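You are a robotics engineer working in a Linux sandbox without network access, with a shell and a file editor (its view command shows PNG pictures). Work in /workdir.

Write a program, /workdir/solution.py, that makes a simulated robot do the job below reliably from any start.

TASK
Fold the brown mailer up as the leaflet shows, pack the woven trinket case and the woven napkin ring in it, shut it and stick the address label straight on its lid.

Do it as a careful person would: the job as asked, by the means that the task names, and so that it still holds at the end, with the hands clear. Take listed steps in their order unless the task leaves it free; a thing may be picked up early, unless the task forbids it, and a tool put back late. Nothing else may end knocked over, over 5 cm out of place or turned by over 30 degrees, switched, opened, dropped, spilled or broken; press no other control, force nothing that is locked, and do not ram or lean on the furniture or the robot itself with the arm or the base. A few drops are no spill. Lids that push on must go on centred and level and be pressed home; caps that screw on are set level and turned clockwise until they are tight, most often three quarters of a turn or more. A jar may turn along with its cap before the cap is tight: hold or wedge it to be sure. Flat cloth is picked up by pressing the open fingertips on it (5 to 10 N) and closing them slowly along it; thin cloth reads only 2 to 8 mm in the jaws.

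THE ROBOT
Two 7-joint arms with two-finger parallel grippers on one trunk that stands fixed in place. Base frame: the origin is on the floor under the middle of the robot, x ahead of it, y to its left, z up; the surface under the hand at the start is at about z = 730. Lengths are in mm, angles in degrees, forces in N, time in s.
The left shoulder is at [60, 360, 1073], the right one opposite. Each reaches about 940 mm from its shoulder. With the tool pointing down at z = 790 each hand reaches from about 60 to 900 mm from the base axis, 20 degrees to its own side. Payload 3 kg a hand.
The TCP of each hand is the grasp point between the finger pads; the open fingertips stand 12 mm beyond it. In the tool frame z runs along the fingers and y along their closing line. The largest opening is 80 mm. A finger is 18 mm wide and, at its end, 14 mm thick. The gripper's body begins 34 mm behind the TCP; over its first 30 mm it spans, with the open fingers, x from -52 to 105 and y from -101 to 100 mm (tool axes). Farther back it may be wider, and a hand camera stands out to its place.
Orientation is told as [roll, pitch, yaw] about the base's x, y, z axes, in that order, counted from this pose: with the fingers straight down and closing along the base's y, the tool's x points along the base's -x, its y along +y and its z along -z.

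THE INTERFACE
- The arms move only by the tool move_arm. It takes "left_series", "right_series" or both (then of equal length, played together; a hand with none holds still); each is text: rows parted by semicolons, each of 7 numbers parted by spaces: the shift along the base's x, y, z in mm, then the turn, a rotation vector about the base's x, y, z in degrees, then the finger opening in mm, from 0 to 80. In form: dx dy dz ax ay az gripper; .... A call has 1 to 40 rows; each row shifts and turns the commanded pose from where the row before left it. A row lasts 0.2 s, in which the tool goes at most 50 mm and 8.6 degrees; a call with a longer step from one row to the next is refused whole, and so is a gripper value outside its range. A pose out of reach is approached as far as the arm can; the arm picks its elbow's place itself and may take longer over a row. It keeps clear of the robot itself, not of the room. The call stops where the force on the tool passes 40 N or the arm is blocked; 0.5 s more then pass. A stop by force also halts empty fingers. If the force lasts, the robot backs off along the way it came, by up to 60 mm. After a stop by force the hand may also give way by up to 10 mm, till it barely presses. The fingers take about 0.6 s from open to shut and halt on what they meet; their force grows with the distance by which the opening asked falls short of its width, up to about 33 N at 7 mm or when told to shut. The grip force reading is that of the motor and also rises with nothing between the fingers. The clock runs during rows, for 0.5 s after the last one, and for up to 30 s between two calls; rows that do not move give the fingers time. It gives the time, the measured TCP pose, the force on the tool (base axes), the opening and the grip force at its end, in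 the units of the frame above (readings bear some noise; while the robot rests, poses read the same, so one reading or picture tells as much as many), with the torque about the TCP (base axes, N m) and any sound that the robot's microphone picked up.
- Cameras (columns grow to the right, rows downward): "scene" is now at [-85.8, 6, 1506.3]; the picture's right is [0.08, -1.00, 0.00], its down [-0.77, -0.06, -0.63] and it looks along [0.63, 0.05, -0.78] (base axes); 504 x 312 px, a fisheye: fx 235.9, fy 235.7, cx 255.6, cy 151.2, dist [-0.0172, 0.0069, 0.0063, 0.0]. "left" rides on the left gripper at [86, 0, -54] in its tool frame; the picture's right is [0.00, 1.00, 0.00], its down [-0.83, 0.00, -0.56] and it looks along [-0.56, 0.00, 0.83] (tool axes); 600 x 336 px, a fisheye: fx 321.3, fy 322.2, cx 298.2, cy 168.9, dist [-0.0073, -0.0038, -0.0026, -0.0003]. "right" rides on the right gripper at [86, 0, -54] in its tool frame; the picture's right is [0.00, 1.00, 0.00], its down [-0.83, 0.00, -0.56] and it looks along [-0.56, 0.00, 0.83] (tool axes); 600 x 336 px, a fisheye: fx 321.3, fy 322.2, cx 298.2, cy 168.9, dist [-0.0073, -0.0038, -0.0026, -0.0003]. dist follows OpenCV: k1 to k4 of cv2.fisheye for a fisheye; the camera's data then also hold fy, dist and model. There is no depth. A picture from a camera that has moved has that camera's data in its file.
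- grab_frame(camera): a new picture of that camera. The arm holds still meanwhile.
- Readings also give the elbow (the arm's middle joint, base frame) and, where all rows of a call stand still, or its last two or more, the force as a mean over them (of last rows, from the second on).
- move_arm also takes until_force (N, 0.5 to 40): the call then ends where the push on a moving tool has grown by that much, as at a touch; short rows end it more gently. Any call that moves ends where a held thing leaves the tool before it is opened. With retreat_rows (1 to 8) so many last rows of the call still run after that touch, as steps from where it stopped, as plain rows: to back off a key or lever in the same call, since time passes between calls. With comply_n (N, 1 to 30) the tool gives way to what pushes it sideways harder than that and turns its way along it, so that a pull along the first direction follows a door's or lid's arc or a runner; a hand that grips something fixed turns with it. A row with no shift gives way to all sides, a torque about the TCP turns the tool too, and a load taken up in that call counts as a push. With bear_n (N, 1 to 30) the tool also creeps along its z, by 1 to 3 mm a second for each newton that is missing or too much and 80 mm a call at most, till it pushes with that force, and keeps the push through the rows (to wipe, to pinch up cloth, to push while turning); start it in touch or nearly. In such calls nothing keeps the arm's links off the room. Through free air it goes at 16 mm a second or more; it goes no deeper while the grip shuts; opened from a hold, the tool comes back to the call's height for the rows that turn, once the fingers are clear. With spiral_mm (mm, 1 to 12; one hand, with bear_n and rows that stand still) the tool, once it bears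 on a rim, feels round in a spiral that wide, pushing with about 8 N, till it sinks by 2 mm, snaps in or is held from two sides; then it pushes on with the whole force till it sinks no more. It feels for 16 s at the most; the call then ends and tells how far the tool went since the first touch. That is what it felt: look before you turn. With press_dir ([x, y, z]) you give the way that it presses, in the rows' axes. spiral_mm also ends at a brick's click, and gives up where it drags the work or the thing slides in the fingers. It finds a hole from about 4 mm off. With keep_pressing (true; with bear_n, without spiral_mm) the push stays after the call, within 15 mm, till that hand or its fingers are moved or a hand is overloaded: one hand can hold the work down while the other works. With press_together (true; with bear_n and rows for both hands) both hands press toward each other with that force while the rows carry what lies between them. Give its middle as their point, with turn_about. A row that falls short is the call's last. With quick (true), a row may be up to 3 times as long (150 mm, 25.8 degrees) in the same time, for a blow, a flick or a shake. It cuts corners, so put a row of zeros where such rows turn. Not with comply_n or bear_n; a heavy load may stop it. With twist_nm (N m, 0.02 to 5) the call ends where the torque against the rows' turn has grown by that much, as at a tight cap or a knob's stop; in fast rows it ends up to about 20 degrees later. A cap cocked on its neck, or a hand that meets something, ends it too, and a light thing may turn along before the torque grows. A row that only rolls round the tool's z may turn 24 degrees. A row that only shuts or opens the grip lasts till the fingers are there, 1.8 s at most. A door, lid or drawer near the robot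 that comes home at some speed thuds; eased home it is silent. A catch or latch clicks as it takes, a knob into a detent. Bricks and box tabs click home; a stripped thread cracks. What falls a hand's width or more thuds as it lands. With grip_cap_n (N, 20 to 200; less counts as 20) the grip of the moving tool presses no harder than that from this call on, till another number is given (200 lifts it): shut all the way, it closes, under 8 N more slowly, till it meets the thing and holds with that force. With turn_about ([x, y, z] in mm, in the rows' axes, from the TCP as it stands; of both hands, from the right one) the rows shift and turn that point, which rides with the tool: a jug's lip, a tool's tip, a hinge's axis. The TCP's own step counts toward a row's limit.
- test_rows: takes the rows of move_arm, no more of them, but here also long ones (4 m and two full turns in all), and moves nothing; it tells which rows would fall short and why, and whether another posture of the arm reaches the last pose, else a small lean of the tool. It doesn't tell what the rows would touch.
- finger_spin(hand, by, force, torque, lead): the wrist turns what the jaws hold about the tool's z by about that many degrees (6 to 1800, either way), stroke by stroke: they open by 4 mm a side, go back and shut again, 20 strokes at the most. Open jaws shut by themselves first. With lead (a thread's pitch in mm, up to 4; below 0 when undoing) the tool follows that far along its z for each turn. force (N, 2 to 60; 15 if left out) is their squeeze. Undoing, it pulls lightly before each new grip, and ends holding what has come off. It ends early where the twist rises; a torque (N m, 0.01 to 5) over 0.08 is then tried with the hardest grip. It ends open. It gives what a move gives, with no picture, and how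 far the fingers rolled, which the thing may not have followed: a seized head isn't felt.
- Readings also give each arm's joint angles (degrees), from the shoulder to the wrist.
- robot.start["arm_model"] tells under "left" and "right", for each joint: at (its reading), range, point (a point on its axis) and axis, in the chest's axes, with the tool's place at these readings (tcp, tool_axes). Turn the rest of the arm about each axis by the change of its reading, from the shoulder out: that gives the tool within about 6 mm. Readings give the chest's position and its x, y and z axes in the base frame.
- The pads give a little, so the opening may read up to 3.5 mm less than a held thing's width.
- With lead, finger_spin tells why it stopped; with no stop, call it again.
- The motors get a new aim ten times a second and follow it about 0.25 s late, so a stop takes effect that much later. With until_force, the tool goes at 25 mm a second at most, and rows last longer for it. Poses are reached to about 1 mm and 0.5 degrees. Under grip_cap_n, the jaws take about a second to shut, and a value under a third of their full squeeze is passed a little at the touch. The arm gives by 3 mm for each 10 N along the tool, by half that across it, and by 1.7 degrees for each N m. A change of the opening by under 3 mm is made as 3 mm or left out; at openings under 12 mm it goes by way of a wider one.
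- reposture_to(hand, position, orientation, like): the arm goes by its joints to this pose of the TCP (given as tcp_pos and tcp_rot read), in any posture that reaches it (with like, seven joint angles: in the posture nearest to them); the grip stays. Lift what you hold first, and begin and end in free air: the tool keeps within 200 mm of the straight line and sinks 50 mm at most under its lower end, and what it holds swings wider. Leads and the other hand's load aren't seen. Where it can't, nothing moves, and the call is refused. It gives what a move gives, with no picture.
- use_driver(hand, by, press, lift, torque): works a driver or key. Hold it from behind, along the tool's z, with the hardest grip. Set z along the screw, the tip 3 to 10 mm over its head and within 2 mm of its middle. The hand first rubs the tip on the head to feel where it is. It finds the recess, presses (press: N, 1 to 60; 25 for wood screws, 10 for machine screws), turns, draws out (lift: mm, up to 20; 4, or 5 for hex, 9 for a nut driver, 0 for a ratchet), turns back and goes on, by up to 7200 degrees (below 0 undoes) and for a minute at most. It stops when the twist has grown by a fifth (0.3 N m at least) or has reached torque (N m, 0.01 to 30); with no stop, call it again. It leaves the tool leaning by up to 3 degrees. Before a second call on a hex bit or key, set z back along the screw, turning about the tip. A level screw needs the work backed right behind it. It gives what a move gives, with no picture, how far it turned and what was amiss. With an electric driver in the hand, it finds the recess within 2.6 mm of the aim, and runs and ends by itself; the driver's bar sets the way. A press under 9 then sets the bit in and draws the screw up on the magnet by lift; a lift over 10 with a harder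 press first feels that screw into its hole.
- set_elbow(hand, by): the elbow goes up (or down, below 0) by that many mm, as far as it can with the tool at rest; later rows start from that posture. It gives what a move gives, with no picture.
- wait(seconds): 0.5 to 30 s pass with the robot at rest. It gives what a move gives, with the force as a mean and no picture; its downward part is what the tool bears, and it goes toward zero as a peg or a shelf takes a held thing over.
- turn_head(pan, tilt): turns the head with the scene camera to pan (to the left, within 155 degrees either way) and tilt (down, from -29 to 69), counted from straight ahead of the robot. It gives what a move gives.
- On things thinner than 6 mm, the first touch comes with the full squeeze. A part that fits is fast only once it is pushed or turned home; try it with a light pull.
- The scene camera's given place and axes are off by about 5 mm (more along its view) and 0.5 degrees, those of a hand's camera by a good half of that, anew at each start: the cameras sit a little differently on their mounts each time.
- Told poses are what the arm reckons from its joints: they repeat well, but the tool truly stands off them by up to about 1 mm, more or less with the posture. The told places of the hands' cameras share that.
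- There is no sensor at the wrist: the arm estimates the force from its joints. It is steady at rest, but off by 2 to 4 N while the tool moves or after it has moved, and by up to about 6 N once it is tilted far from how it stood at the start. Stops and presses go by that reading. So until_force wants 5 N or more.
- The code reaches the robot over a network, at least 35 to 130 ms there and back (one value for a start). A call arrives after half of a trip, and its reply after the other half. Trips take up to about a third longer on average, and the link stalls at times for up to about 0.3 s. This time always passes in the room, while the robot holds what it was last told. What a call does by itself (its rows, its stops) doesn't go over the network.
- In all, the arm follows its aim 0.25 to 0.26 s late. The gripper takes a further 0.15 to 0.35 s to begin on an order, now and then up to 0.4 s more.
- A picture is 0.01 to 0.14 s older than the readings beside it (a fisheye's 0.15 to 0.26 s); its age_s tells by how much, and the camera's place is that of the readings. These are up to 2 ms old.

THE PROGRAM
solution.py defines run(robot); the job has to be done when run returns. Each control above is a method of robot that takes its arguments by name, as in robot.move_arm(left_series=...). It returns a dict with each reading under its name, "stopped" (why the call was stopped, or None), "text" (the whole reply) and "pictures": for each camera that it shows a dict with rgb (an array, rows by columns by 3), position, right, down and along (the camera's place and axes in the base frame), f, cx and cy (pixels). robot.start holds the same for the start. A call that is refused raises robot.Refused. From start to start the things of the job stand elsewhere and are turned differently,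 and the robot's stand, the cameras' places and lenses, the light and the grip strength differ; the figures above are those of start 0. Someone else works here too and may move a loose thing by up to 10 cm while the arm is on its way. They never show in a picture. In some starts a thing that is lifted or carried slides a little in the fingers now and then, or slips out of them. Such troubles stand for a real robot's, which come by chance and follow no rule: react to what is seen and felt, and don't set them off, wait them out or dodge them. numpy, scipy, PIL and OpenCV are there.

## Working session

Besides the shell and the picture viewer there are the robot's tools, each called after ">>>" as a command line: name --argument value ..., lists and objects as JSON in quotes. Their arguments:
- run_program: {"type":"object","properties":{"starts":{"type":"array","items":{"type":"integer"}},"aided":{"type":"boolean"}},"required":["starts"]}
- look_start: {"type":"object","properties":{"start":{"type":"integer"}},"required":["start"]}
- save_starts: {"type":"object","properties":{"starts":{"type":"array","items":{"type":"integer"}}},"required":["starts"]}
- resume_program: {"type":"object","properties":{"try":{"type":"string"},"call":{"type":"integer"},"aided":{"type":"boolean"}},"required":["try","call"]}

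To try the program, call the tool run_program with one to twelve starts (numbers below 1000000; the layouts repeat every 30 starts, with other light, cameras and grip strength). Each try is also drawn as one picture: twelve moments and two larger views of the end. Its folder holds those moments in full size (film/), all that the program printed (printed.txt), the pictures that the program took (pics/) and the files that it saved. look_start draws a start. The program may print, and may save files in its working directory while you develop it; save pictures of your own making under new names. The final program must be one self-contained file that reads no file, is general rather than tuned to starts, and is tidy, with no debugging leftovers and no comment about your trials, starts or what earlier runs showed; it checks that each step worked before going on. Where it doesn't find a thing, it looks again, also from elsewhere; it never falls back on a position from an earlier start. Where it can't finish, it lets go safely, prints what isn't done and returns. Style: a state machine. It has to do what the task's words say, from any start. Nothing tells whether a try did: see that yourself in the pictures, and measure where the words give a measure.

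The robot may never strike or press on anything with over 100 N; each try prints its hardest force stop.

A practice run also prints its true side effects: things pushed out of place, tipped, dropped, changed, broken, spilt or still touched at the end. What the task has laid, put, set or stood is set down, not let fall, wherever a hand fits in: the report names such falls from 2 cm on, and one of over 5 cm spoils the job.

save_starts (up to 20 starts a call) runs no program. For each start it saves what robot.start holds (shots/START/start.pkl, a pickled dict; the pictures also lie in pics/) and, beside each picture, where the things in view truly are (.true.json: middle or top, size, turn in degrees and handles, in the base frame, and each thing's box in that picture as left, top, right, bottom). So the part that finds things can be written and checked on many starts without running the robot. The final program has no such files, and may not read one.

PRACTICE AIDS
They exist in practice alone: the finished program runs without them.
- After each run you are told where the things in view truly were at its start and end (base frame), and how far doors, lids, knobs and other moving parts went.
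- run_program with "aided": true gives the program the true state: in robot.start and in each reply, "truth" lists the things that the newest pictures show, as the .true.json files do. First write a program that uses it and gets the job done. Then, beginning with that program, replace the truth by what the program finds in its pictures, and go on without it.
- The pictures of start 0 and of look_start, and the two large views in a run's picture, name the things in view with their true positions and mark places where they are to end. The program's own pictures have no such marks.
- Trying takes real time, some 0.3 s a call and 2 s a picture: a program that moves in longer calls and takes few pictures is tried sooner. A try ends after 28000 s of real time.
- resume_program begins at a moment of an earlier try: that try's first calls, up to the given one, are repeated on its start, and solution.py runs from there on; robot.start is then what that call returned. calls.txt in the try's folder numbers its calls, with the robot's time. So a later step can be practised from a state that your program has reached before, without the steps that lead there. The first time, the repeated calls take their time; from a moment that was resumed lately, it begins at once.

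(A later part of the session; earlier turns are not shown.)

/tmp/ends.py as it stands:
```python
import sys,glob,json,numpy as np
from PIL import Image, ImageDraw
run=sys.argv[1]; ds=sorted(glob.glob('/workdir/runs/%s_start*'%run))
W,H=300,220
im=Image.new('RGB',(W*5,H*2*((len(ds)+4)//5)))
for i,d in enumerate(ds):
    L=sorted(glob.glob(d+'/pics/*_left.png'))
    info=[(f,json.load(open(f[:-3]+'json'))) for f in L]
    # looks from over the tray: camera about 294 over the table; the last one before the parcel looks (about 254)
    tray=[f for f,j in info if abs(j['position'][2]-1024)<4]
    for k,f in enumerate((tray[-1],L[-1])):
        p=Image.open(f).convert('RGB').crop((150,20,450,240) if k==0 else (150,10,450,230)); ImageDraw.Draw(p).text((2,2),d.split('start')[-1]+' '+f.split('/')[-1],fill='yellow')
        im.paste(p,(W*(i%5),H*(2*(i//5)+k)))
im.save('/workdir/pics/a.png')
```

>>> run_program --starts '[156,159,161,166,168,173,176,179,185,207]'

```text
start 156: the program ran to its end; ended at 688 s after 413 calls; force stops 0; side effects: none; picture: runs/102_start156/film.png
truly, at the start (base frame, mm): brown mailer middle [512.0, 32.0, 731.0], turned -102.0 degrees; woven trinket case middle [609.0, 308.0, 741.0], turned -114.0 degrees; brown mailer inside top [516.0, 31.0, 733.0], turned -102.0 degrees; woven napkin ring middle [449.0, 258.0, 740.0], turned 131.0 degrees; address label middle [588.0, -306.0, 805.0], turned -97.0 degrees; label feeder middle [631.0, -312.0, 767.0], turned -97.0 degrees; brown mailer right lid wing middle [646.0, -102.0, 731.0], turned to 0.0 degrees (shut 90.0, open 0.0); brown mailer right back ear middle [565.0, -95.0, 731.0], turned to 0.0 degrees (shut 90.0, open 0.0); brown mailer right inner wall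 middle [473.0, -149.0, 731.0], turned to -0.0 degrees (shut 90.0, open 0.0); brown mailer right wall top middle [480.0, -119.0, 731.0], turned to -0.0 degrees (shut 90.0, open 0.0); brown mailer right outer wall middle [486.0, -88.0, 731.0], turned to -0.0 degrees (shut 90.0, open 0.0); brown mailer lid middle [667.0, -1.0, 731.0], turned to -0.0 degrees (shut 90.0, open 0.0); brown mailer back wall middle [590.0, 15.0, 731.0], turned to -0.0 degrees (shut 90.0, open 0.0); leaflet middle [867.0, -70.0, 863.0], turned -93.0 degrees; brown mailer tuck flap middle [740.0, -17.0, 731.0], turned to -0.0 degrees (shut 90.0, open 0.0); brown mailer right front ear middle [411.0, -62.0, 731.0], turned to -0.0 degrees (shut 90.0, open 0.0)
truly, at the end (base frame, mm): address label middle [506.0, 80.0, 788.0], turned -97.0 degrees; label feeder middle [631.0, -312.0, 767.0], turned -97.0 degrees; brown mailer left wall top middle [517.0, 198.0, 788.0], turned to 90.8 degrees (shut 90.0, open 0.0); brown mailer left outer wall middle [518.0, 201.0, 760.0], turned to 89.5 degrees (shut 90.0, open 0.0); brown mailer left inner wall middle [517.0, 194.0, 761.0], turned to 88.5 degrees (shut 90.0, open 0.0); brown mailer lid middle [505.0, 108.0, 786.0], turned to 91.5 degrees (shut 90.0, open 0.0); brown mailer front wall middle [454.0, 115.0, 760.0], turned to 89.3 degrees (shut 90.0, open 0.0); brown mailer tuck flap middle [457.0, 115.0, 759.0], turned to 88.0 degrees (shut 90.0, open 0.0); brown mailer back wall middle [556.0, 101.0, 760.0], turned to 91.2 degrees (shut 90.0, open 0.0)
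truly, parts that move: brown mailer right lid wing turns from 90 (shut) to 0 (open) degrees: 0 at the start, 0 to 172 on the way, 89.3 at the end; brown mailer right back ear turns from 90 (shut) to 0 (open) degrees: 0 at the start, -0.1 to 148.2 on the way, 89.4 at the end; brown mailer right inner wall turns from 90 (shut) to 0 (open) degrees: -0 at the start, -0 to 102.9 on the way, 86.6 at the end; brown mailer right wall top turns from 90 (shut) to 0 (open) degrees: -0 at the start, -0 to 98 on the way, 92.7 at the end; brown mailer right outer wall turns from 90 (shut) to 0 (open) degrees: -0 at the start, -0 to 90.6 on the way, 89.5 at the end; brown mailer lid turns from 90 (shut) to 0 (open) degrees: -0 at the start, -1.6 to 91.5 on the way, 91.5 at the end; brown mailer back wall turns from 90 (shut) to 0 (open) degrees: -0 at the start, -0 to 138.7 on the way, 91.2 at the end; brown mailer tuck flap turns from 90 (shut) to 0 (open) degrees: -0 at the start, -0.2 to 127.2 on the way, 88 at the end
The mailer is packed and labelled.

start 159: the program ran to its end; ended at 704 s after 420 calls; force stops 1, the hardest at 40 N; side effects: none; picture: runs/102_start159/film.png
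truly, at the start (base frame, mm): brown mailer middle [486.0, 32.0, 731.0], turned -66.0 degrees; woven trinket case middle [586.0, 332.0, 741.0], turned 96.0 degrees; brown mailer inside top [490.0, 34.0, 733.0], turned -66.0 degrees; woven napkin ring middle [486.0, 348.0, 740.0], turned 73.0 degrees; address label middle [523.0, -302.0, 805.0], turned -75.0 degrees; brown mailer right inner wall middle [562.0, -136.0, 731.0], turned to -0.0 degrees (shut 90.0, open 0.0); label feeder middle [565.0, -291.0, 767.0], turned -75.0 degrees; brown mailer right wall top middle [549.0, -108.0, 731.0], turned to -0.0 degrees (shut 90.0, open 0.0); brown mailer right back ear middle [604.0, -38.0, 731.0], turned to 0.0 degrees (shut 90.0, open 0.0); brown mailer right outer wall middle [536.0, -79.0, 731.0], turned to -0.0 degrees (shut 90.0, open 0.0); brown mailer right lid wing middle [673.0, 4.0, 731.0], turned to 0.0 degrees (shut 90.0, open 0.0); brown mailer right front ear middle [461.0, -102.0, 731.0], turned to -0.0 degrees (shut 90.0, open 0.0); brown mailer back wall middle [559.0, 65.0, 731.0], turned to -0.0 degrees (shut 90.0, open 0.0); leaflet middle [853.0, 53.0, 863.0], turned -84.0 degrees; brown mailer left lid wing middle [589.0, 191.0, 731.0], turned to 0.0 degrees (shut 90.0, open 0.0); brown mailer left back ear middle [511.0, 167.0, 731.0], turned to 0.0 degrees (shut 90.0, open 0.0)
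truly, at the end (base frame, mm): address label middle [513.0, 111.0, 788.0], turned -91.0 degrees; label feeder middle [565.0, -291.0, 767.0], turned -75.0 degrees; brown mailer left wall top middle [512.0, 226.0, 789.0], turned to 89.4 degrees (shut 90.0, open 0.0); brown mailer left outer wall middle [512.0, 229.0, 760.0], turned to 89.5 degrees (shut 90.0, open 0.0); brown mailer left lid wing middle [513.0, 217.0, 766.0], turned to 91.5 degrees (shut 90.0, open 0.0); brown mailer left inner wall middle [512.0, 222.0, 761.0], turned to 89.8 degrees (shut 90.0, open 0.0); brown mailer lid middle [511.0, 136.0, 786.0], turned to 91.5 degrees (shut 90.0, open 0.0); brown mailer back wall middle [561.0, 135.0, 760.0], turned to 91.1 degrees (shut 90.0, open 0.0); brown mailer front wall middle [458.0, 137.0, 760.0], turned to 89.3 degrees (shut 90.0, open 0.0); brown mailer tuck flap middle [461.0, 137.0, 759.0], turned to 88.0 degrees (shut 90.0, open 0.0)
truly, parts that move: brown mailer right inner wall turns from 90 (shut) to 0 (open) degrees: -0 at the start, -0 to 110.8 on the way, 87.2 at the end; brown mailer right wall top turns from 90 (shut) to 0 (open) degrees: -0 at the start, -0 to 98 on the way, 92 at the end; brown mailer right back ear turns from 90 (shut) to 0 (open) degrees: 0 at the start, 0 to 146.9 on the way, 89.4 at the end; brown mailer right outer wall turns from 90 (shut) to 0 (open) degrees: -0 at the start, -0 to 90.5 on the way, 89.5 at the end; brown mailer right lid wing turns from 90 (shut) to 0 (open) degrees: 0 at the start, -0.5 to 172 on the way, 92 at the end; brown mailer right front ear turns from 90 (shut) to 0 (open) degrees: -0 at the start, -0 to 154.6 on the way, 89.4 at the end; brown mailer back wall turns from 90 (shut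) to 0 (open) degrees: -0 at the start, -0 to 138.2 on the way, 91.1 at the end; brown mailer left lid wing turns from 90 (shut) to 0 (open) degrees: 0 at the start, -0.8 to 172 on the way, 91.5 at the end
make_room: the napkin ring slipped out
The mailer is packed and labelled.

start 161: the program ran to its end; ended at 769 s after 498 calls; force stops 0; side effects: none; picture: runs/102_start161/film.png
truly, at the start (base frame, mm): brown mailer middle [487.0, -50.0, 731.0], turned -93.0 degrees; woven trinket case middle [639.0, 194.0, 741.0], turned 121.0 degrees; brown mailer inside top [491.0, -50.0, 733.0], turned -93.0 degrees; woven napkin ring middle [647.0, 286.0, 740.0], turned -92.0 degrees; address label middle [522.0, -323.0, 805.0], turned -113.0 degrees; label feeder middle [561.0, -339.0, 767.0], turned -113.0 degrees; brown mailer right inner wall middle [476.0, -234.0, 731.0], turned to -0.0 degrees (shut 90.0, open 0.0); brown mailer right back ear middle [558.0, -166.0, 731.0], turned to 0.0 degrees (shut 90.0, open 0.0); brown mailer right wall top middle [478.0, -203.0, 731.0], turned to -0.0 degrees (shut 90.0, open 0.0); brown mailer right outer wall middle [479.0, -171.0, 731.0], turned to -0.0 degrees (shut 90.0, open 0.0); brown mailer right lid wing middle [639.0, -162.0, 731.0], turned to 0.0 degrees (shut 90.0, open 0.0); brown mailer left inner wall middle [498.0, 135.0, 731.0], turned to -0.0 degrees (shut 90.0, open 0.0); brown mailer right front ear middle [402.0, -157.0, 731.0], turned to -0.0 degrees (shut 90.0, open 0.0); brown mailer left wall top middle [496.0, 104.0, 731.0], turned to -0.0 degrees (shut 90.0, open 0.0); brown mailer back wall middle [567.0, -54.0, 731.0], turned to -0.0 degrees (shut 90.0, open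 0.0); brown mailer left outer wall middle [494.0, 72.0, 731.0], turned to -0.0 degrees (shut 90.0, open 0.0)
truly, at the end (base frame, mm): address label middle [480.0, -449.0, 972.0], turned -91.0 degrees; label feeder middle [561.0, -339.0, 767.0], turned -113.0 degrees; brown mailer left wall top middle [436.0, 214.0, 789.0], turned to 89.1 degrees (shut 90.0, open 0.0); brown mailer left outer wall middle [436.0, 218.0, 760.0], turned to 89.5 degrees (shut 90.0, open 0.0); brown mailer left inner wall middle [436.0, 210.0, 761.0], turned to 90.2 degrees (shut 90.0, open 0.0); brown mailer lid middle [434.0, 124.0, 786.0], turned to 91.5 degrees (shut 90.0, open 0.0); brown mailer back wall middle [485.0, 123.0, 760.0], turned to 91.2 degrees (shut 90.0, open 0.0); brown mailer front wall middle [382.0, 125.0, 760.0], turned to 89.3 degrees (shut 90.0, open 0.0)
truly, parts that move: brown mailer right inner wall turns from 90 (shut) to 0 (open) degrees: -0 at the start, -0 to 110.1 on the way, 88.2 at the end; brown mailer right back ear turns from 90 (shut) to 0 (open) degrees: 0 at the start, 0 to 148 on the way, 89.4 at the end; brown mailer right wall top turns from 90 (shut) to 0 (open) degrees: -0 at the start, -0 to 98.1 on the way, 91.1 at the end; brown mailer right outer wall turns from 90 (shut) to 0 (open) degrees: -0 at the start, -0 to 90.5 on the way, 89.5 at the end; brown mailer right lid wing turns from 90 (shut) to 0 (open) degrees: 0 at the start, -0.7 to 172 on the way, 89.8 at the end; brown mailer left inner wall turns from 90 (shut) to 0 (open) degrees: -0 at the start, -0 to 122 on the way, 90.2 at the end; brown mailer right front ear turns from 90 (shut) to 0 (open) degrees: -0 at the start, -0 to 154.1 on the way, 89.4 at the end;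 brown mailer left wall top turns from 90 (shut) to 0 (open) degrees: -0 at the start, -0 to 91.4 on the way, 89.1 at the end
take_label: the label isn't in the jaws
take_label: the label is nowhere to be seen
take_label: the label is nowhere to be seen
take_label: the label is nowhere to be seen
take_label: the label is nowhere to be seen
Not done: sticking the label on

start 166: the program ran to its end; ended at 665 s after 398 calls; force stops 0; side effects: none; picture: runs/102_start166/film.png
truly, at the start (base frame, mm): brown mailer middle [441.0, 0.0, 731.0], turned -92.0 degrees; woven trinket case middle [489.0, 316.0, 741.0], turned 160.0 degrees; brown mailer inside top [445.0, 0.0, 733.0], turned -92.0 degrees; woven napkin ring middle [690.0, 291.0, 740.0], turned 143.0 degrees; address label middle [676.0, -205.0, 805.0], turned -113.0 degrees; label feeder middle [716.0, -221.0, 767.0], turned -113.0 degrees; brown mailer right lid wing middle [595.0, -109.0, 731.0], turned to 0.0 degrees (shut 90.0, open 0.0); brown mailer right back ear middle [515.0, -116.0, 731.0], turned to 0.0 degrees (shut 90.0, open 0.0); brown mailer left inner wall middle [448.0, 184.0, 731.0], turned to -0.0 degrees (shut 90.0, open 0.0); brown mailer left wall top middle [447.0, 153.0, 731.0], turned to -0.0 degrees (shut 90.0, open 0.0); brown mailer left back ear middle [524.0, 109.0, 731.0], turned to 0.0 degrees (shut 90.0, open 0.0); brown mailer right inner wall middle [433.0, -185.0, 731.0], turned to -0.0 degrees (shut 90.0, open 0.0); brown mailer right wall top middle [434.0, -154.0, 731.0], turned to -0.0 degrees (shut 90.0, open 0.0); brown mailer left outer wall middle [446.0, 122.0, 731.0], turned to -0.0 degrees (shut 90.0, open 0.0); brown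 mailer lid middle [599.0, -7.0, 731.0], turned to -0.0 degrees (shut 90.0, open 0.0); brown mailer tuck flap middle [674.0, -10.0, 731.0], turned to -0.0 degrees (shut 90.0, open 0.0)
truly, at the end (base frame, mm): address label middle [444.0, -6.0, 788.0], turned -90.0 degrees; label feeder middle [715.0, -221.0, 767.0], turned -113.0 degrees; brown mailer left wall top middle [445.0, 105.0, 789.0], turned to 89.2 degrees (shut 90.0, open 0.0); brown mailer left outer wall middle [445.0, 109.0, 760.0], turned to 89.5 degrees (shut 90.0, open 0.0); brown mailer left inner wall middle [445.0, 102.0, 761.0], turned to 90.1 degrees (shut 90.0, open 0.0); brown mailer left lid wing middle [446.0, 97.0, 766.0], turned to 91.0 degrees (shut 90.0, open 0.0); brown mailer right wall top middle [445.0, -75.0, 788.0], turned to 92.2 degrees (shut 90.0, open 0.0)
truly, parts that move: brown mailer right lid wing turns from 90 (shut) to 0 (open) degrees: 0 at the start, -0.4 to 172 on the way, 94.1 at the end; brown mailer right back ear turns from 90 (shut) to 0 (open) degrees: 0 at the start, 0 to 146 on the way, 89.5 at the end; brown mailer left inner wall turns from 90 (shut) to 0 (open) degrees: -0 at the start, -0 to 120.9 on the way, 90.1 at the end; brown mailer left wall top turns from 90 (shut) to 0 (open) degrees: -0 at the start, -0 to 91.1 on the way, 89.2 at the end; brown mailer left back ear turns from 90 (shut) to 0 (open) degrees: 0 at the start, -1.3 to 146.5 on the way, 89.4 at the end; brown mailer right inner wall turns from 90 (shut) to 0 (open) degrees: -0 at the start, -0 to 101.3 on the way, 87 at the end; brown mailer right wall top turns from 90 (shut) to 0 (open) degrees: -0 at the start, -0 to 98 on the way, 92.2 at the end; brown mailer left outer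 wall turns from 90 (shut) to 0 (open) degrees: -0 at the start, -2.4 to 90.6 on the way, 89.5 at the end
make_room: the trinket case slipped out
The mailer is packed and labelled.

start 168: the program ran to its end; ended at 815 s after 502 calls; force stops 0; side effects: none; picture: runs/102_start168/film.png
truly, at the start (base frame, mm): brown mailer middle [432.0, -3.0, 731.0], turned 26.0 degrees; woven trinket case middle [529.0, 282.0, 741.0], turned 152.0 degrees; brown mailer inside top [430.0, 0.0, 733.0], turned 26.0 degrees; woven napkin ring middle [748.0, 223.0, 740.0], turned 14.0 degrees; address label middle [561.0, -226.0, 805.0], turned -121.0 degrees; label feeder middle [598.0, -248.0, 767.0], turned -121.0 degrees; brown mailer right front ear middle [568.0, -24.0, 731.0], turned to -0.0 degrees (shut 90.0, open 0.0); brown mailer front wall middle [467.0, -75.0, 731.0], turned to 0.0 degrees (shut 90.0, open 0.0); brown mailer right lid wing middle [453.0, 185.0, 731.0], turned to 0.0 degrees (shut 90.0, open 0.0); brown mailer right back ear middle [498.0, 117.0, 731.0], turned to 0.0 degrees (shut 90.0, open 0.0); brown mailer right outer wall middle [541.0, 51.0, 731.0], turned to -0.0 degrees (shut 90.0, open 0.0); brown mailer left front ear middle [366.0, -124.0, 731.0], turned to -0.0 degrees (shut 90.0, open 0.0); brown mailer right wall top middle [570.0, 65.0, 731.0], turned to -0.0 degrees (shut 90.0, open 0.0); brown mailer right inner wall middle [598.0, 79.0, 731.0], turned to -0.0 degrees (shut 90.0, open 0.0); leaflet middle [848.0, -43.0, 863.0], turned -92.0 degrees; brown mailer lid middle [362.0, 139.0, 731.0], turned to -0.0 degrees (shut 90.0, open 0.0)
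truly, at the end (base frame, mm): address label middle [551.0, 111.0, 788.0], turned -90.0 degrees; brown mailer left wall top middle [551.0, 229.0, 789.0], turned to 89.9 degrees (shut 90.0, open 0.0); label feeder middle [598.0, -248.0, 767.0], turned -121.0 degrees; brown mailer left outer wall middle [551.0, 232.0, 760.0], turned to 89.5 degrees (shut 90.0, open 0.0); brown mailer left inner wall middle [551.0, 225.0, 761.0], turned to 89.3 degrees (shut 90.0, open 0.0); brown mailer lid middle [551.0, 138.0, 786.0], turned to 91.5 degrees (shut 90.0, open 0.0); brown mailer front wall middle [498.0, 139.0, 760.0], turned to 89.3 degrees (shut 90.0, open 0.0); brown mailer tuck flap middle [501.0, 139.0, 759.0], turned to 88.0 degrees (shut 90.0, open 0.0); brown mailer back wall middle [601.0, 138.0, 760.0], turned to 91.2 degrees (shut 90.0, open 0.0)
truly, parts that move: brown mailer right front ear turns from 90 (shut) to 0 (open) degrees: -0 at the start, -0 to 156.5 on the way, 89.4 at the end; brown mailer front wall turns from 90 (shut) to 0 (open) degrees: 0 at the start, -0.2 to 90.3 on the way, 89.3 at the end; brown mailer right lid wing turns from 90 (shut) to 0 (open) degrees: 0 at the start, -1.1 to 172 on the way, 90.8 at the end; brown mailer right back ear turns from 90 (shut) to 0 (open) degrees: 0 at the start, 0 to 149 on the way, 89.4 at the end; brown mailer right outer wall turns from 90 (shut) to 0 (open) degrees: -0 at the start, -0 to 90.5 on the way, 89.5 at the end; brown mailer left front ear turns from 90 (shut) to 0 (open) degrees: -0 at the start, -0 to 153.2 on the way, 89.4 at the end; brown mailer right wall top turns from 90 (shut) to 0 (open) degrees: -0 at the start, -0 to 98.1 on the way, 91.1 at the end; brown mailer right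 inner wall turns from 90 (shut) to 0 (open) degrees: -0 at the start, -0 to 108.9 on the way, 88.2 at the end
The mailer is packed and labelled.

start 173: the program ran to its end; ended at 728 s after 432 calls; force stops 0; side effects: none; picture: runs/102_start173/film.png
truly, at the start (base frame, mm): brown mailer middle [376.0, 153.0, 731.0], turned -90.0 degrees; woven trinket case middle [546.0, 373.0, 741.0], turned 39.0 degrees; brown mailer inside top [380.0, 153.0, 733.0], turned -90.0 degrees; woven napkin ring middle [648.0, 365.0, 740.0], turned -64.0 degrees; address label middle [435.0, -253.0, 805.0], turned -105.0 degrees; leaflet middle [841.0, 130.0, 863.0], turned -87.0 degrees; brown mailer left back ear middle [454.0, 266.0, 731.0], turned to 0.0 degrees (shut 90.0, open 0.0); brown mailer left lid wing middle [534.0, 257.0, 731.0], turned to 0.0 degrees (shut 90.0, open 0.0); brown mailer left inner wall middle [375.0, 338.0, 731.0], turned to 0.0 degrees (shut 90.0, open 0.0); brown mailer left wall top middle [375.0, 307.0, 731.0], turned to -0.0 degrees (shut 90.0, open 0.0); brown mailer right lid wing middle [535.0, 51.0, 731.0], turned to 0.0 degrees (shut 90.0, open 0.0); brown mailer left outer wall middle [376.0, 275.0, 731.0], turned to -0.0 degrees (shut 90.0, open 0.0); brown mailer tuck flap middle [609.0, 154.0, 731.0], turned to -0.0 degrees (shut 90.0, open 0.0); brown mailer lid middle [534.0, 154.0, 731.0], turned to -0.0 degrees (shut 90.0, open 0.0); brown mailer right back ear middle [455.0, 41.0, 731.0], turned to 0.0 degrees (shut 90.0, open 0.0); brown mailer back wall middle [456.0, 154.0, 731.0], turned to -0.0 degrees (shut 90.0, open 0.0)
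truly, at the end (base frame, mm): address label middle [512.0, 116.0, 788.0], turned -91.0 degrees; label feeder middle [477.0, -265.0, 767.0], turned -105.0 degrees; brown mailer left wall top middle [511.0, 233.0, 789.0], turned to 90.0 degrees (shut 90.0, open 0.0); brown mailer left outer wall middle [511.0, 237.0, 760.0], turned to 89.5 degrees (shut 90.0, open 0.0); brown mailer left inner wall middle [511.0, 229.0, 761.0], turned to 89.3 degrees (shut 90.0, open 0.0); brown mailer lid middle [511.0, 143.0, 786.0], turned to 91.5 degrees (shut 90.0, open 0.0); brown mailer back wall middle [561.0, 143.0, 760.0], turned to 91.2 degrees (shut 90.0, open 0.0); brown mailer front wall middle [459.0, 144.0, 760.0], turned to 89.3 degrees (shut 90.0, open 0.0); brown mailer tuck flap middle [462.0, 144.0, 759.0], turned to 88.0 degrees (shut 90.0, open 0.0)
truly, parts that move: brown mailer left back ear turns from 90 (shut) to 0 (open) degrees: 0 at the start, -1.8 to 149.8 on the way, 89.4 at the end; brown mailer left lid wing turns from 90 (shut) to 0 (open) degrees: 0 at the start, -0.3 to 172 on the way, 91.5 at the end; brown mailer left inner wall turns from 90 (shut) to 0 (open) degrees: 0 at the start, 0 to 119.6 on the way, 89.3 at the end; brown mailer left wall top turns from 90 (shut) to 0 (open) degrees: -0 at the start, -0 to 91.5 on the way, 90 at the end; brown mailer right lid wing turns from 90 (shut) to 0 (open) degrees: 0 at the start, -0.1 to 172 on the way, 89.8 at the end; brown mailer left outer wall turns from 90 (shut) to 0 (open) degrees: -0 at the start, -2.5 to 90.6 on the way, 89.5 at the end; brown mailer tuck flap turns from 90 (shut) to 0 (open) degrees: -0 at the start, -0.4 to 127.4 on the way, 88 at the end; brown mailer lid turns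 from 90 (shut) to 0 (open) degrees: -0 at the start, -1.7 to 91.5 on the way, 91.5 at the end
The mailer is packed and labelled.

start 176: the program ran to its end; ended at 700 s after 416 calls; force stops 0; side effects: none; picture: runs/102_start176/film.png
truly, at the start (base frame, mm): brown mailer middle [478.0, -142.0, 731.0], turned -76.0 degrees; woven trinket case middle [703.0, 146.0, 741.0], turned 69.0 degrees; brown mailer inside top [482.0, -141.0, 733.0], turned -76.0 degrees; woven napkin ring middle [410.0, 136.0, 740.0], turned 62.0 degrees; address label middle [521.0, -448.0, 805.0], turned -103.0 degrees; brown mailer left inner wall middle [434.0, 37.0, 731.0], turned to -0.0 degrees (shut 90.0, open 0.0); brown mailer left back ear middle [528.0, -15.0, 731.0], turned to 0.0 degrees (shut 90.0, open 0.0); brown mailer left wall top middle [442.0, 7.0, 731.0], turned to -0.0 degrees (shut 90.0, open 0.0); brown mailer left lid wing middle [608.0, -5.0, 731.0], turned to 0.0 degrees (shut 90.0, open 0.0); brown mailer left outer wall middle [449.0, -24.0, 731.0], turned to -0.0 degrees (shut 90.0, open 0.0); label feeder middle [563.0, -458.0, 767.0], turned -103.0 degrees; brown mailer right inner wall middle [521.0, -322.0, 731.0], turned to -0.0 degrees (shut 90.0, open 0.0); brown mailer right wall top middle [514.0, -292.0, 731.0], turned to -0.0 degrees (shut 90.0, open 0.0); brown mailer right outer wall middle [506.0, -261.0, 731.0], turned to -0.0 degrees (shut 90.0, open 0.0); brown mailer right back ear middle [580.0, -233.0, 731.0], turned to 0.0 degrees (shut 90.0, open 0.0); brown mailer left front ear middle [375.0, -52.0, 731.0], turned to -0.0 degrees (shut 90.0, open 0.0)
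truly, at the end (base frame, mm): address label middle [446.0, 3.0, 788.0], turned -89.0 degrees; label feeder middle [562.0, -458.0, 767.0], turned -104.0 degrees; brown mailer left wall top middle [445.0, 120.0, 788.0], turned to 90.7 degrees (shut 90.0, open 0.0); brown mailer left outer wall middle [445.0, 124.0, 760.0], turned to 89.5 degrees (shut 90.0, open 0.0); brown mailer left inner wall middle [445.0, 117.0, 761.0], turned to 88.6 degrees (shut 90.0, open 0.0); leaflet middle [865.0, -241.0, 863.0], turned -96.0 degrees
truly, parts that move: brown mailer left inner wall turns from 90 (shut) to 0 (open) degrees: -0 at the start, -0 to 115.8 on the way, 88.6 at the end; brown mailer left back ear turns from 90 (shut) to 0 (open) degrees: 0 at the start, -1.5 to 149.8 on the way, 89.4 at the end; brown mailer left wall top turns from 90 (shut) to 0 (open) degrees: -0 at the start, -0 to 92.1 on the way, 90.7 at the end; brown mailer left lid wing turns from 90 (shut) to 0 (open) degrees: 0 at the start, -0.6 to 172 on the way, 91.4 at the end; brown mailer left outer wall turns from 90 (shut) to 0 (open) degrees: -0 at the start, -2.6 to 90.6 on the way, 89.5 at the end; brown mailer right inner wall turns from 90 (shut) to 0 (open) degrees: -0 at the start, -0 to 111.1 on the way, 87.8 at the end; brown mailer right wall top turns from 90 (shut) to 0 (open) degrees: -0 at the start, -0 to 98 on the way, 91.5 at the end; brown mailer right outer wall turns from 90 (shut) to 0 (open) degrees: -0 at the start, -0 to 90.5 on the way, 89.5 at the end
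The mailer is packed and labelled.

start 179: the program ran to its end; ended at 736 s after 421 calls; force stops 0; side effects: none; picture: runs/102_start179/film.png
truly, at the start (base frame, mm): brown mailer middle [404.0, 3.0, 731.0], turned -104.0 degrees; woven trinket case middle [553.0, 268.0, 741.0], turned -6.0 degrees; brown mailer inside top [408.0, 2.0, 733.0], turned -104.0 degrees; woven napkin ring middle [464.0, 394.0, 740.0], turned -22.0 degrees; address label middle [506.0, -271.0, 805.0], turned -108.0 degrees; label feeder middle [547.0, -285.0, 767.0], turned -108.0 degrees; leaflet middle [812.0, -5.0, 863.0], turned -90.0 degrees; brown mailer right lid wing middle [534.0, -135.0, 731.0], turned to 0.0 degrees (shut 90.0, open 0.0); brown mailer tuck flap middle [630.0, -53.0, 731.0], turned to -0.0 degrees (shut 90.0, open 0.0); brown mailer lid middle [558.0, -35.0, 731.0], turned to -0.0 degrees (shut 90.0, open 0.0); brown mailer right back ear middle [453.0, -125.0, 731.0], turned to 0.0 degrees (shut 90.0, open 0.0); brown mailer left inner wall middle [448.0, 182.0, 731.0], turned to -0.0 degrees (shut 90.0, open 0.0); brown mailer back wall middle [482.0, -17.0, 731.0], turned to -0.0 degrees (shut 90.0, open 0.0); brown mailer left lid wing middle [583.0, 64.0, 731.0], turned to 0.0 degrees (shut 90.0, open 0.0); brown mailer left wall top middle [441.0, 152.0, 731.0], turned to -0.0 degrees (shut 90.0, open 0.0); brown mailer right outer wall middle [375.0, -116.0, 731.0], turned to -0.0 degrees (shut 90.0, open 0.0)
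truly, at the end (base frame, mm): address label middle [506.0, 111.0, 788.0], turned -96.0 degrees; label feeder middle [547.0, -285.0, 767.0], turned -108.0 degrees; brown mailer left wall top middle [517.0, 227.0, 789.0], turned to 90.3 degrees (shut 90.0, open 0.0); brown mailer left outer wall middle [517.0, 230.0, 760.0], turned to 89.5 degrees (shut 90.0, open 0.0); brown mailer left lid wing middle [517.0, 218.0, 766.0], turned to 91.2 degrees (shut 90.0, open 0.0); brown mailer left inner wall middle [516.0, 223.0, 761.0], turned to 89.0 degrees (shut 90.0, open 0.0); brown mailer lid middle [508.0, 137.0, 786.0], turned to 91.5 degrees (shut 90.0, open 0.0); brown mailer front wall middle [456.0, 143.0, 760.0], turned to 89.3 degrees (shut 90.0, open 0.0); brown mailer tuck flap middle [459.0, 142.0, 759.0], turned to 88.0 degrees (shut 90.0, open 0.0); brown mailer back wall middle [558.0, 132.0, 760.0], turned to 91.2 degrees (shut 90.0, open 0.0)
truly, parts that move: brown mailer right lid wing turns from 90 (shut) to 0 (open) degrees: 0 at the start, 0 to 172 on the way, 91.1 at the end; brown mailer tuck flap turns from 90 (shut) to 0 (open) degrees: -0 at the start, -0.5 to 127.3 on the way, 88 at the end; brown mailer lid turns from 90 (shut) to 0 (open) degrees: -0 at the start, -1.4 to 91.5 on the way, 91.5 at the end; brown mailer right back ear turns from 90 (shut) to 0 (open) degrees: 0 at the start, 0 to 147.1 on the way, 89.4 at the end; brown mailer left inner wall turns from 90 (shut) to 0 (open) degrees: -0 at the start, -0 to 116.5 on the way, 89 at the end; brown mailer back wall turns from 90 (shut) to 0 (open) degrees: -0 at the start, -0.1 to 138.8 on the way, 91.2 at the end; brown mailer left lid wing turns from 90 (shut) to 0 (open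) degrees: 0 at the start, -0.9 to 172 on the way, 91.2 at the end; brown mailer left wall top turns from 90 (shut) to 0 (open) degrees: -0 at the start, -0 to 91.7 on the way, 90.3 at the end
The mailer is packed and labelled.

start 185: the program ran to its end; ended at 707 s after 405 calls; force stops 0; side effects: none; picture: runs/102_start185/film.png
truly, at the start (base frame, mm): brown mailer middle [484.0, 20.0, 731.0], turned -114.0 degrees; woven trinket case middle [609.0, 377.0, 741.0], turned -122.0 degrees; brown mailer inside top [487.0, 18.0, 733.0], turned -114.0 degrees; woven napkin ring middle [515.0, 342.0, 740.0], turned 43.0 degrees; address label middle [628.0, -257.0, 805.0], turned -77.0 degrees; brown mailer left front ear middle [458.0, 154.0, 731.0], turned to -0.0 degrees (shut 90.0, open 0.0); brown mailer left inner wall middle [560.0, 188.0, 731.0], turned to -0.0 degrees (shut 90.0, open 0.0); brown mailer left wall top middle [547.0, 160.0, 731.0], turned to -0.0 degrees (shut 90.0, open 0.0); brown mailer left outer wall middle [534.0, 131.0, 731.0], turned to -0.0 degrees (shut 90.0, open 0.0); label feeder middle [670.0, -247.0, 767.0], turned -77.0 degrees; brown mailer right lid wing middle [586.0, -139.0, 731.0], turned to 0.0 degrees (shut 90.0, open 0.0); brown mailer lid middle [628.0, -45.0, 731.0], turned to -0.0 degrees (shut 90.0, open 0.0); brown mailer tuck flap middle [696.0, -76.0, 731.0], turned to -0.0 degrees (shut 90.0, open 0.0); brown mailer right back ear middle [509.0, -115.0, 731.0], turned to 0.0 degrees (shut 90.0, open 0.0); brown mailer front wall middle [411.0, 52.0, 731.0], turned to 0.0 degrees (shut 90.0, open 0.0); brown mailer left back ear middle [602.0, 90.0, 731.0], turned to 0.0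 degrees (shut 90.0, open 0.0)
truly, at the end (base frame, mm): address label middle [498.0, 113.0, 788.0], turned -96.0 degrees; brown mailer left wall top middle [504.0, 229.0, 789.0], turned to 90.0 degrees (shut 90.0, open 0.0); brown mailer left outer wall middle [504.0, 232.0, 760.0], turned to 89.5 degrees (shut 90.0, open 0.0); brown mailer left lid wing middle [504.0, 220.0, 766.0], turned to 90.8 degrees (shut 90.0, open 0.0); brown mailer left inner wall middle [504.0, 225.0, 761.0], turned to 89.3 degrees (shut 90.0, open 0.0); label feeder middle [670.0, -247.0, 767.0], turned -77.0 degrees; brown mailer lid middle [495.0, 139.0, 786.0], turned to 91.5 degrees (shut 90.0, open 0.0); brown mailer front wall middle [443.0, 144.0, 760.0], turned to 89.3 degrees (shut 90.0, open 0.0); brown mailer tuck flap middle [446.0, 144.0, 759.0], turned to 88.0 degrees (shut 90.0, open 0.0); brown mailer back wall middle [546.0, 134.0, 760.0], turned to 91.2 degrees (shut 90.0, open 0.0)
truly, parts that move: brown mailer left front ear turns from 90 (shut) to 0 (open) degrees: -0 at the start, -0 to 154.9 on the way, 89.4 at the end; brown mailer left inner wall turns from 90 (shut) to 0 (open) degrees: -0 at the start, -0 to 119.7 on the way, 89.3 at the end; brown mailer left wall top turns from 90 (shut) to 0 (open) degrees: -0 at the start, -0 to 91.2 on the way, 90 at the end; brown mailer left outer wall turns from 90 (shut) to 0 (open) degrees: -0 at the start, -2.4 to 90.5 on the way, 89.5 at the end; brown mailer right lid wing turns from 90 (shut) to 0 (open) degrees: 0 at the start, -0.4 to 172 on the way, 90.3 at the end; brown mailer lid turns from 90 (shut) to 0 (open) degrees: -0 at the start, -1.7 to 91.5 on the way, 91.5 at the end; brown mailer tuck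 flap turns from 90 (shut) to 0 (open) degrees: -0 at the start, -0.1 to 127.5 on the way, 88 at the end; brown mailer right back ear turns from 90 (shut) to 0 (open) degrees: 0 at the start, 0 to 145.9 on the way, 89.5 at the end
pack: the jaws missed the trinket case
The mailer is packed and labelled.

start 207: the program ran to its end; ended at 817 s after 487 calls; force stops 0; side effects: none; picture: runs/102_start207/film.png
truly, at the start (base frame, mm): brown mailer middle [528.0, 65.0, 731.0], turned 165.0 degrees; woven trinket case middle [644.0, 331.0, 741.0], turned -32.0 degrees; brown mailer inside top [527.0, 61.0, 733.0], turned 165.0 degrees; woven napkin ring middle [396.0, 272.0, 740.0], turned 135.0 degrees; address label middle [625.0, -268.0, 805.0], turned -60.0 degrees; brown mailer right front ear middle [439.0, 170.0, 731.0], turned to -0.0 degrees (shut 90.0, open 0.0); brown mailer front wall middle [548.0, 142.0, 731.0], turned to 0.0 degrees (shut 90.0, open 0.0); brown mailer left lid wing middle [587.0, -114.0, 731.0], turned to 0.0 degrees (shut 90.0, open 0.0); brown mailer right wall top middle [379.0, 104.0, 731.0], turned to -0.0 degrees (shut 90.0, open 0.0); brown mailer right outer wall middle [410.0, 96.0, 731.0], turned to -0.0 degrees (shut 90.0, open 0.0); brown mailer right inner wall middle [349.0, 112.0, 731.0], turned to -0.0 degrees (shut 90.0, open 0.0); label feeder middle [663.0, -247.0, 767.0], turned -60.0 degrees; brown mailer lid middle [487.0, -88.0, 731.0], turned to -0.0 degrees (shut 90.0, open 0.0); brown mailer tuck flap middle [468.0, -160.0, 731.0], turned to -0.0 degrees (shut 90.0, open 0.0); brown mailer left back ear middle [616.0, -39.0, 731.0], turned to 0.0 degrees (shut 90.0, open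 0.0); brown mailer back wall middle [507.0, -12.0, 731.0], turned to -0.0 degrees (shut 90.0, open 0.0)
truly, at the end (base frame, mm): address label middle [507.0, 129.0, 788.0], turned -89.0 degrees; brown mailer left wall top middle [503.0, 243.0, 788.0], turned to 90.9 degrees (shut 90.0, open 0.0); brown mailer left outer wall middle [503.0, 247.0, 760.0], turned to 89.5 degrees (shut 90.0, open 0.0); brown mailer left lid wing middle [504.0, 235.0, 766.0], turned to 90.7 degrees (shut 90.0, open 0.0); brown mailer left inner wall middle [503.0, 239.0, 761.0], turned to 88.4 degrees (shut 90.0, open 0.0); label feeder middle [663.0, -247.0, 767.0], turned -60.0 degrees; brown mailer lid middle [504.0, 153.0, 786.0], turned to 91.5 degrees (shut 90.0, open 0.0); brown mailer back wall middle [554.0, 154.0, 760.0], turned to 91.1 degrees (shut 90.0, open 0.0); brown mailer front wall middle [452.0, 153.0, 760.0], turned to 89.3 degrees (shut 90.0, open 0.0); brown mailer tuck flap middle [455.0, 153.0, 759.0], turned to 88.0 degrees (shut 90.0, open 0.0); brown mailer right wall top middle [504.0, 63.0, 788.0], turned to 91.3 degrees (shut 90.0, open 0.0)
truly, parts that move: brown mailer right front ear turns from 90 (shut) to 0 (open) degrees: -0 at the start, -0 to 157.5 on the way, 89.4 at the end; brown mailer front wall turns from 90 (shut) to 0 (open) degrees: 0 at the start, 0 to 90.3 on the way, 89.3 at the end; brown mailer left lid wing turns from 90 (shut) to 0 (open) degrees: 0 at the start, -0.2 to 172 on the way, 90.7 at the end; brown mailer right wall top turns from 90 (shut) to 0 (open) degrees: -0 at the start, -0 to 98.1 on the way, 91.3 at the end; brown mailer right outer wall turns from 90 (shut) to 0 (open) degrees: -0 at the start, -0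 to 90.5 on the way, 89.5 at the end; brown mailer right inner wall turns from 90 (shut) to 0 (open) degrees: -0 at the start, -0 to 109.9 on the way, 88 at the end; brown mailer lid turns from 90 (shut) to 0 (open) degrees: -0 at the start, -1.5 to 91.5 on the way, 91.5 at the end; brown mailer tuck flap turns from 90 (shut) to 0 (open) degrees: -0 at the start, -0.3 to 127.4 on the way, 88 at the end
make_room: the jaws missed the napkin ring
The mailer is packed and labelled.
```

```bash
cd /workdir; python3 /tmp/ends.py 102; ls runs/102_start161/pics | grep png | tail -32 | tr '\n' ' '; ls runs/102_start161/film; sed -n '/^def peel_label/,$p' fin/p4.py
```

```text
405_right.png 408_right.png 421_left.png 428_right.png 446_right.png 450_scene.png 453_scene.png 456_scene.png 459_scene.png 461_left.png 462_right.png 472_right.png 476_scene.png 479_scene.png 482_scene.png 485_scene.png 487_left.png 488_right.png 498_right.png 502_scene.png 505_scene.png 508_scene.png 511_scene.png 513_left.png 514_right.png 524_right.png 528_scene.png 531_scene.png 534_scene.png 537_scene.png 539_left.png 540_right.png 00_0s.png
01_45s.png
02_92s.png
03_158s.png
04_249s.png
05_384s.png
06_527s.png
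07_682s.png
08_706s.png
09_730s.png
10_753s.png
11_769s.png
def peel_label(roll, swing):
    """In the label's frame: take its free end by its faces and draw it up off the feeder.

    The end sticks to the lower finger at once, so the closing jaws follow its arc.
    """
    def tips(v, w, gap=0):
        return pose((0, v, w), rot(U, roll) @ upright(0, swing), gap)

    closing = ((-22, 77, 27), (-22, 77, 27), (-23, 78, 20), (-24, 79, 20), (-25, 80, 13),
               (-25.5, 81, 13), (-24.5, 82, 0), (-23.5, 83.5, 0), *[(-22.5, 84.5, 0)] * 2)
    return [Leg([tips(20, 190, 40), tips(-40, 100, 40)]),
            Leg([tips(-32, 80, 40), tips(-22, 77, 40)], 10),
            Leg([tips(*station) for station in closing]),
            Leg([tips(-21, 87), tips(-19, 92), tips(-14, 108)], 4),
            Leg([tips(-5, 125), tips(0, 160)], 8)]


def label_pose(height, swing, chord=60):
    """The label's held end at a height over the lid while its far end touches down."""
    v = LABEL_SPOT[1] + 33 - math.sqrt(chord ** 2 - height ** 2)
    return pose((LABEL_SPOT[0], v, 58 + height), rot(U, 48) @ upright(0, swing), 0)


def lay_label(swing):
    bending = ((40, 60), (33, 59.8), (26, 59.5), (19, 59), (13, 58.4))
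    return [Leg([shifted(label_pose(40, swing), 0, 0, 20)]),
            Leg([shifted(label_pose(42, swing), 0, 0, 2)], 8),
            Leg([label_pose(height, swing, chord) for height, chord in bending], 4)]


def release_label(swing):
    """Open only the upper finger, then draw the lower one out from under the glue."""
    held = label_pose(13, swing, 58.4)
    opening = [Pose(held.at - held.axes[:, 1] * gap / 2, gap=12) for gap in (2, 6, 10, 12, 12)]
    return [Leg(opening),
            Leg([shifted(opening[-1], 0, -6, 1), shifted(opening[-1], 0, -12, 2)], 2),
            Leg([shifted(opening[-1], 0, -30, 4)], 3),
            Leg([shifted(opening[-1], 0, -40, 30)], 30)]


def presser_pose(v, w):
    """The left hand's fingertips over the label's far end."""
    return pose((LABEL_SPOT[0], v, w), upright(90, 22, 90), 16, (9, 0, TIP))


def dab_label():
    """For the left hand: press the label on, spot by spot, from its far end to its near one."""
    def tips(v, w):
        return pose((LABEL_SPOT[0], LABEL_SPOT[1] + v, w), upright(90), 18)

    stations = ((60, 110), (28, 68), (9, 68), (-10, 68))
    return [[tips(*before), tips(v, 68), *(tips(v, w) for w in (64, 61, 58, 56, 56, 56))]
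            for before, v in zip(stations, (28, 9, -10, -29))]
```

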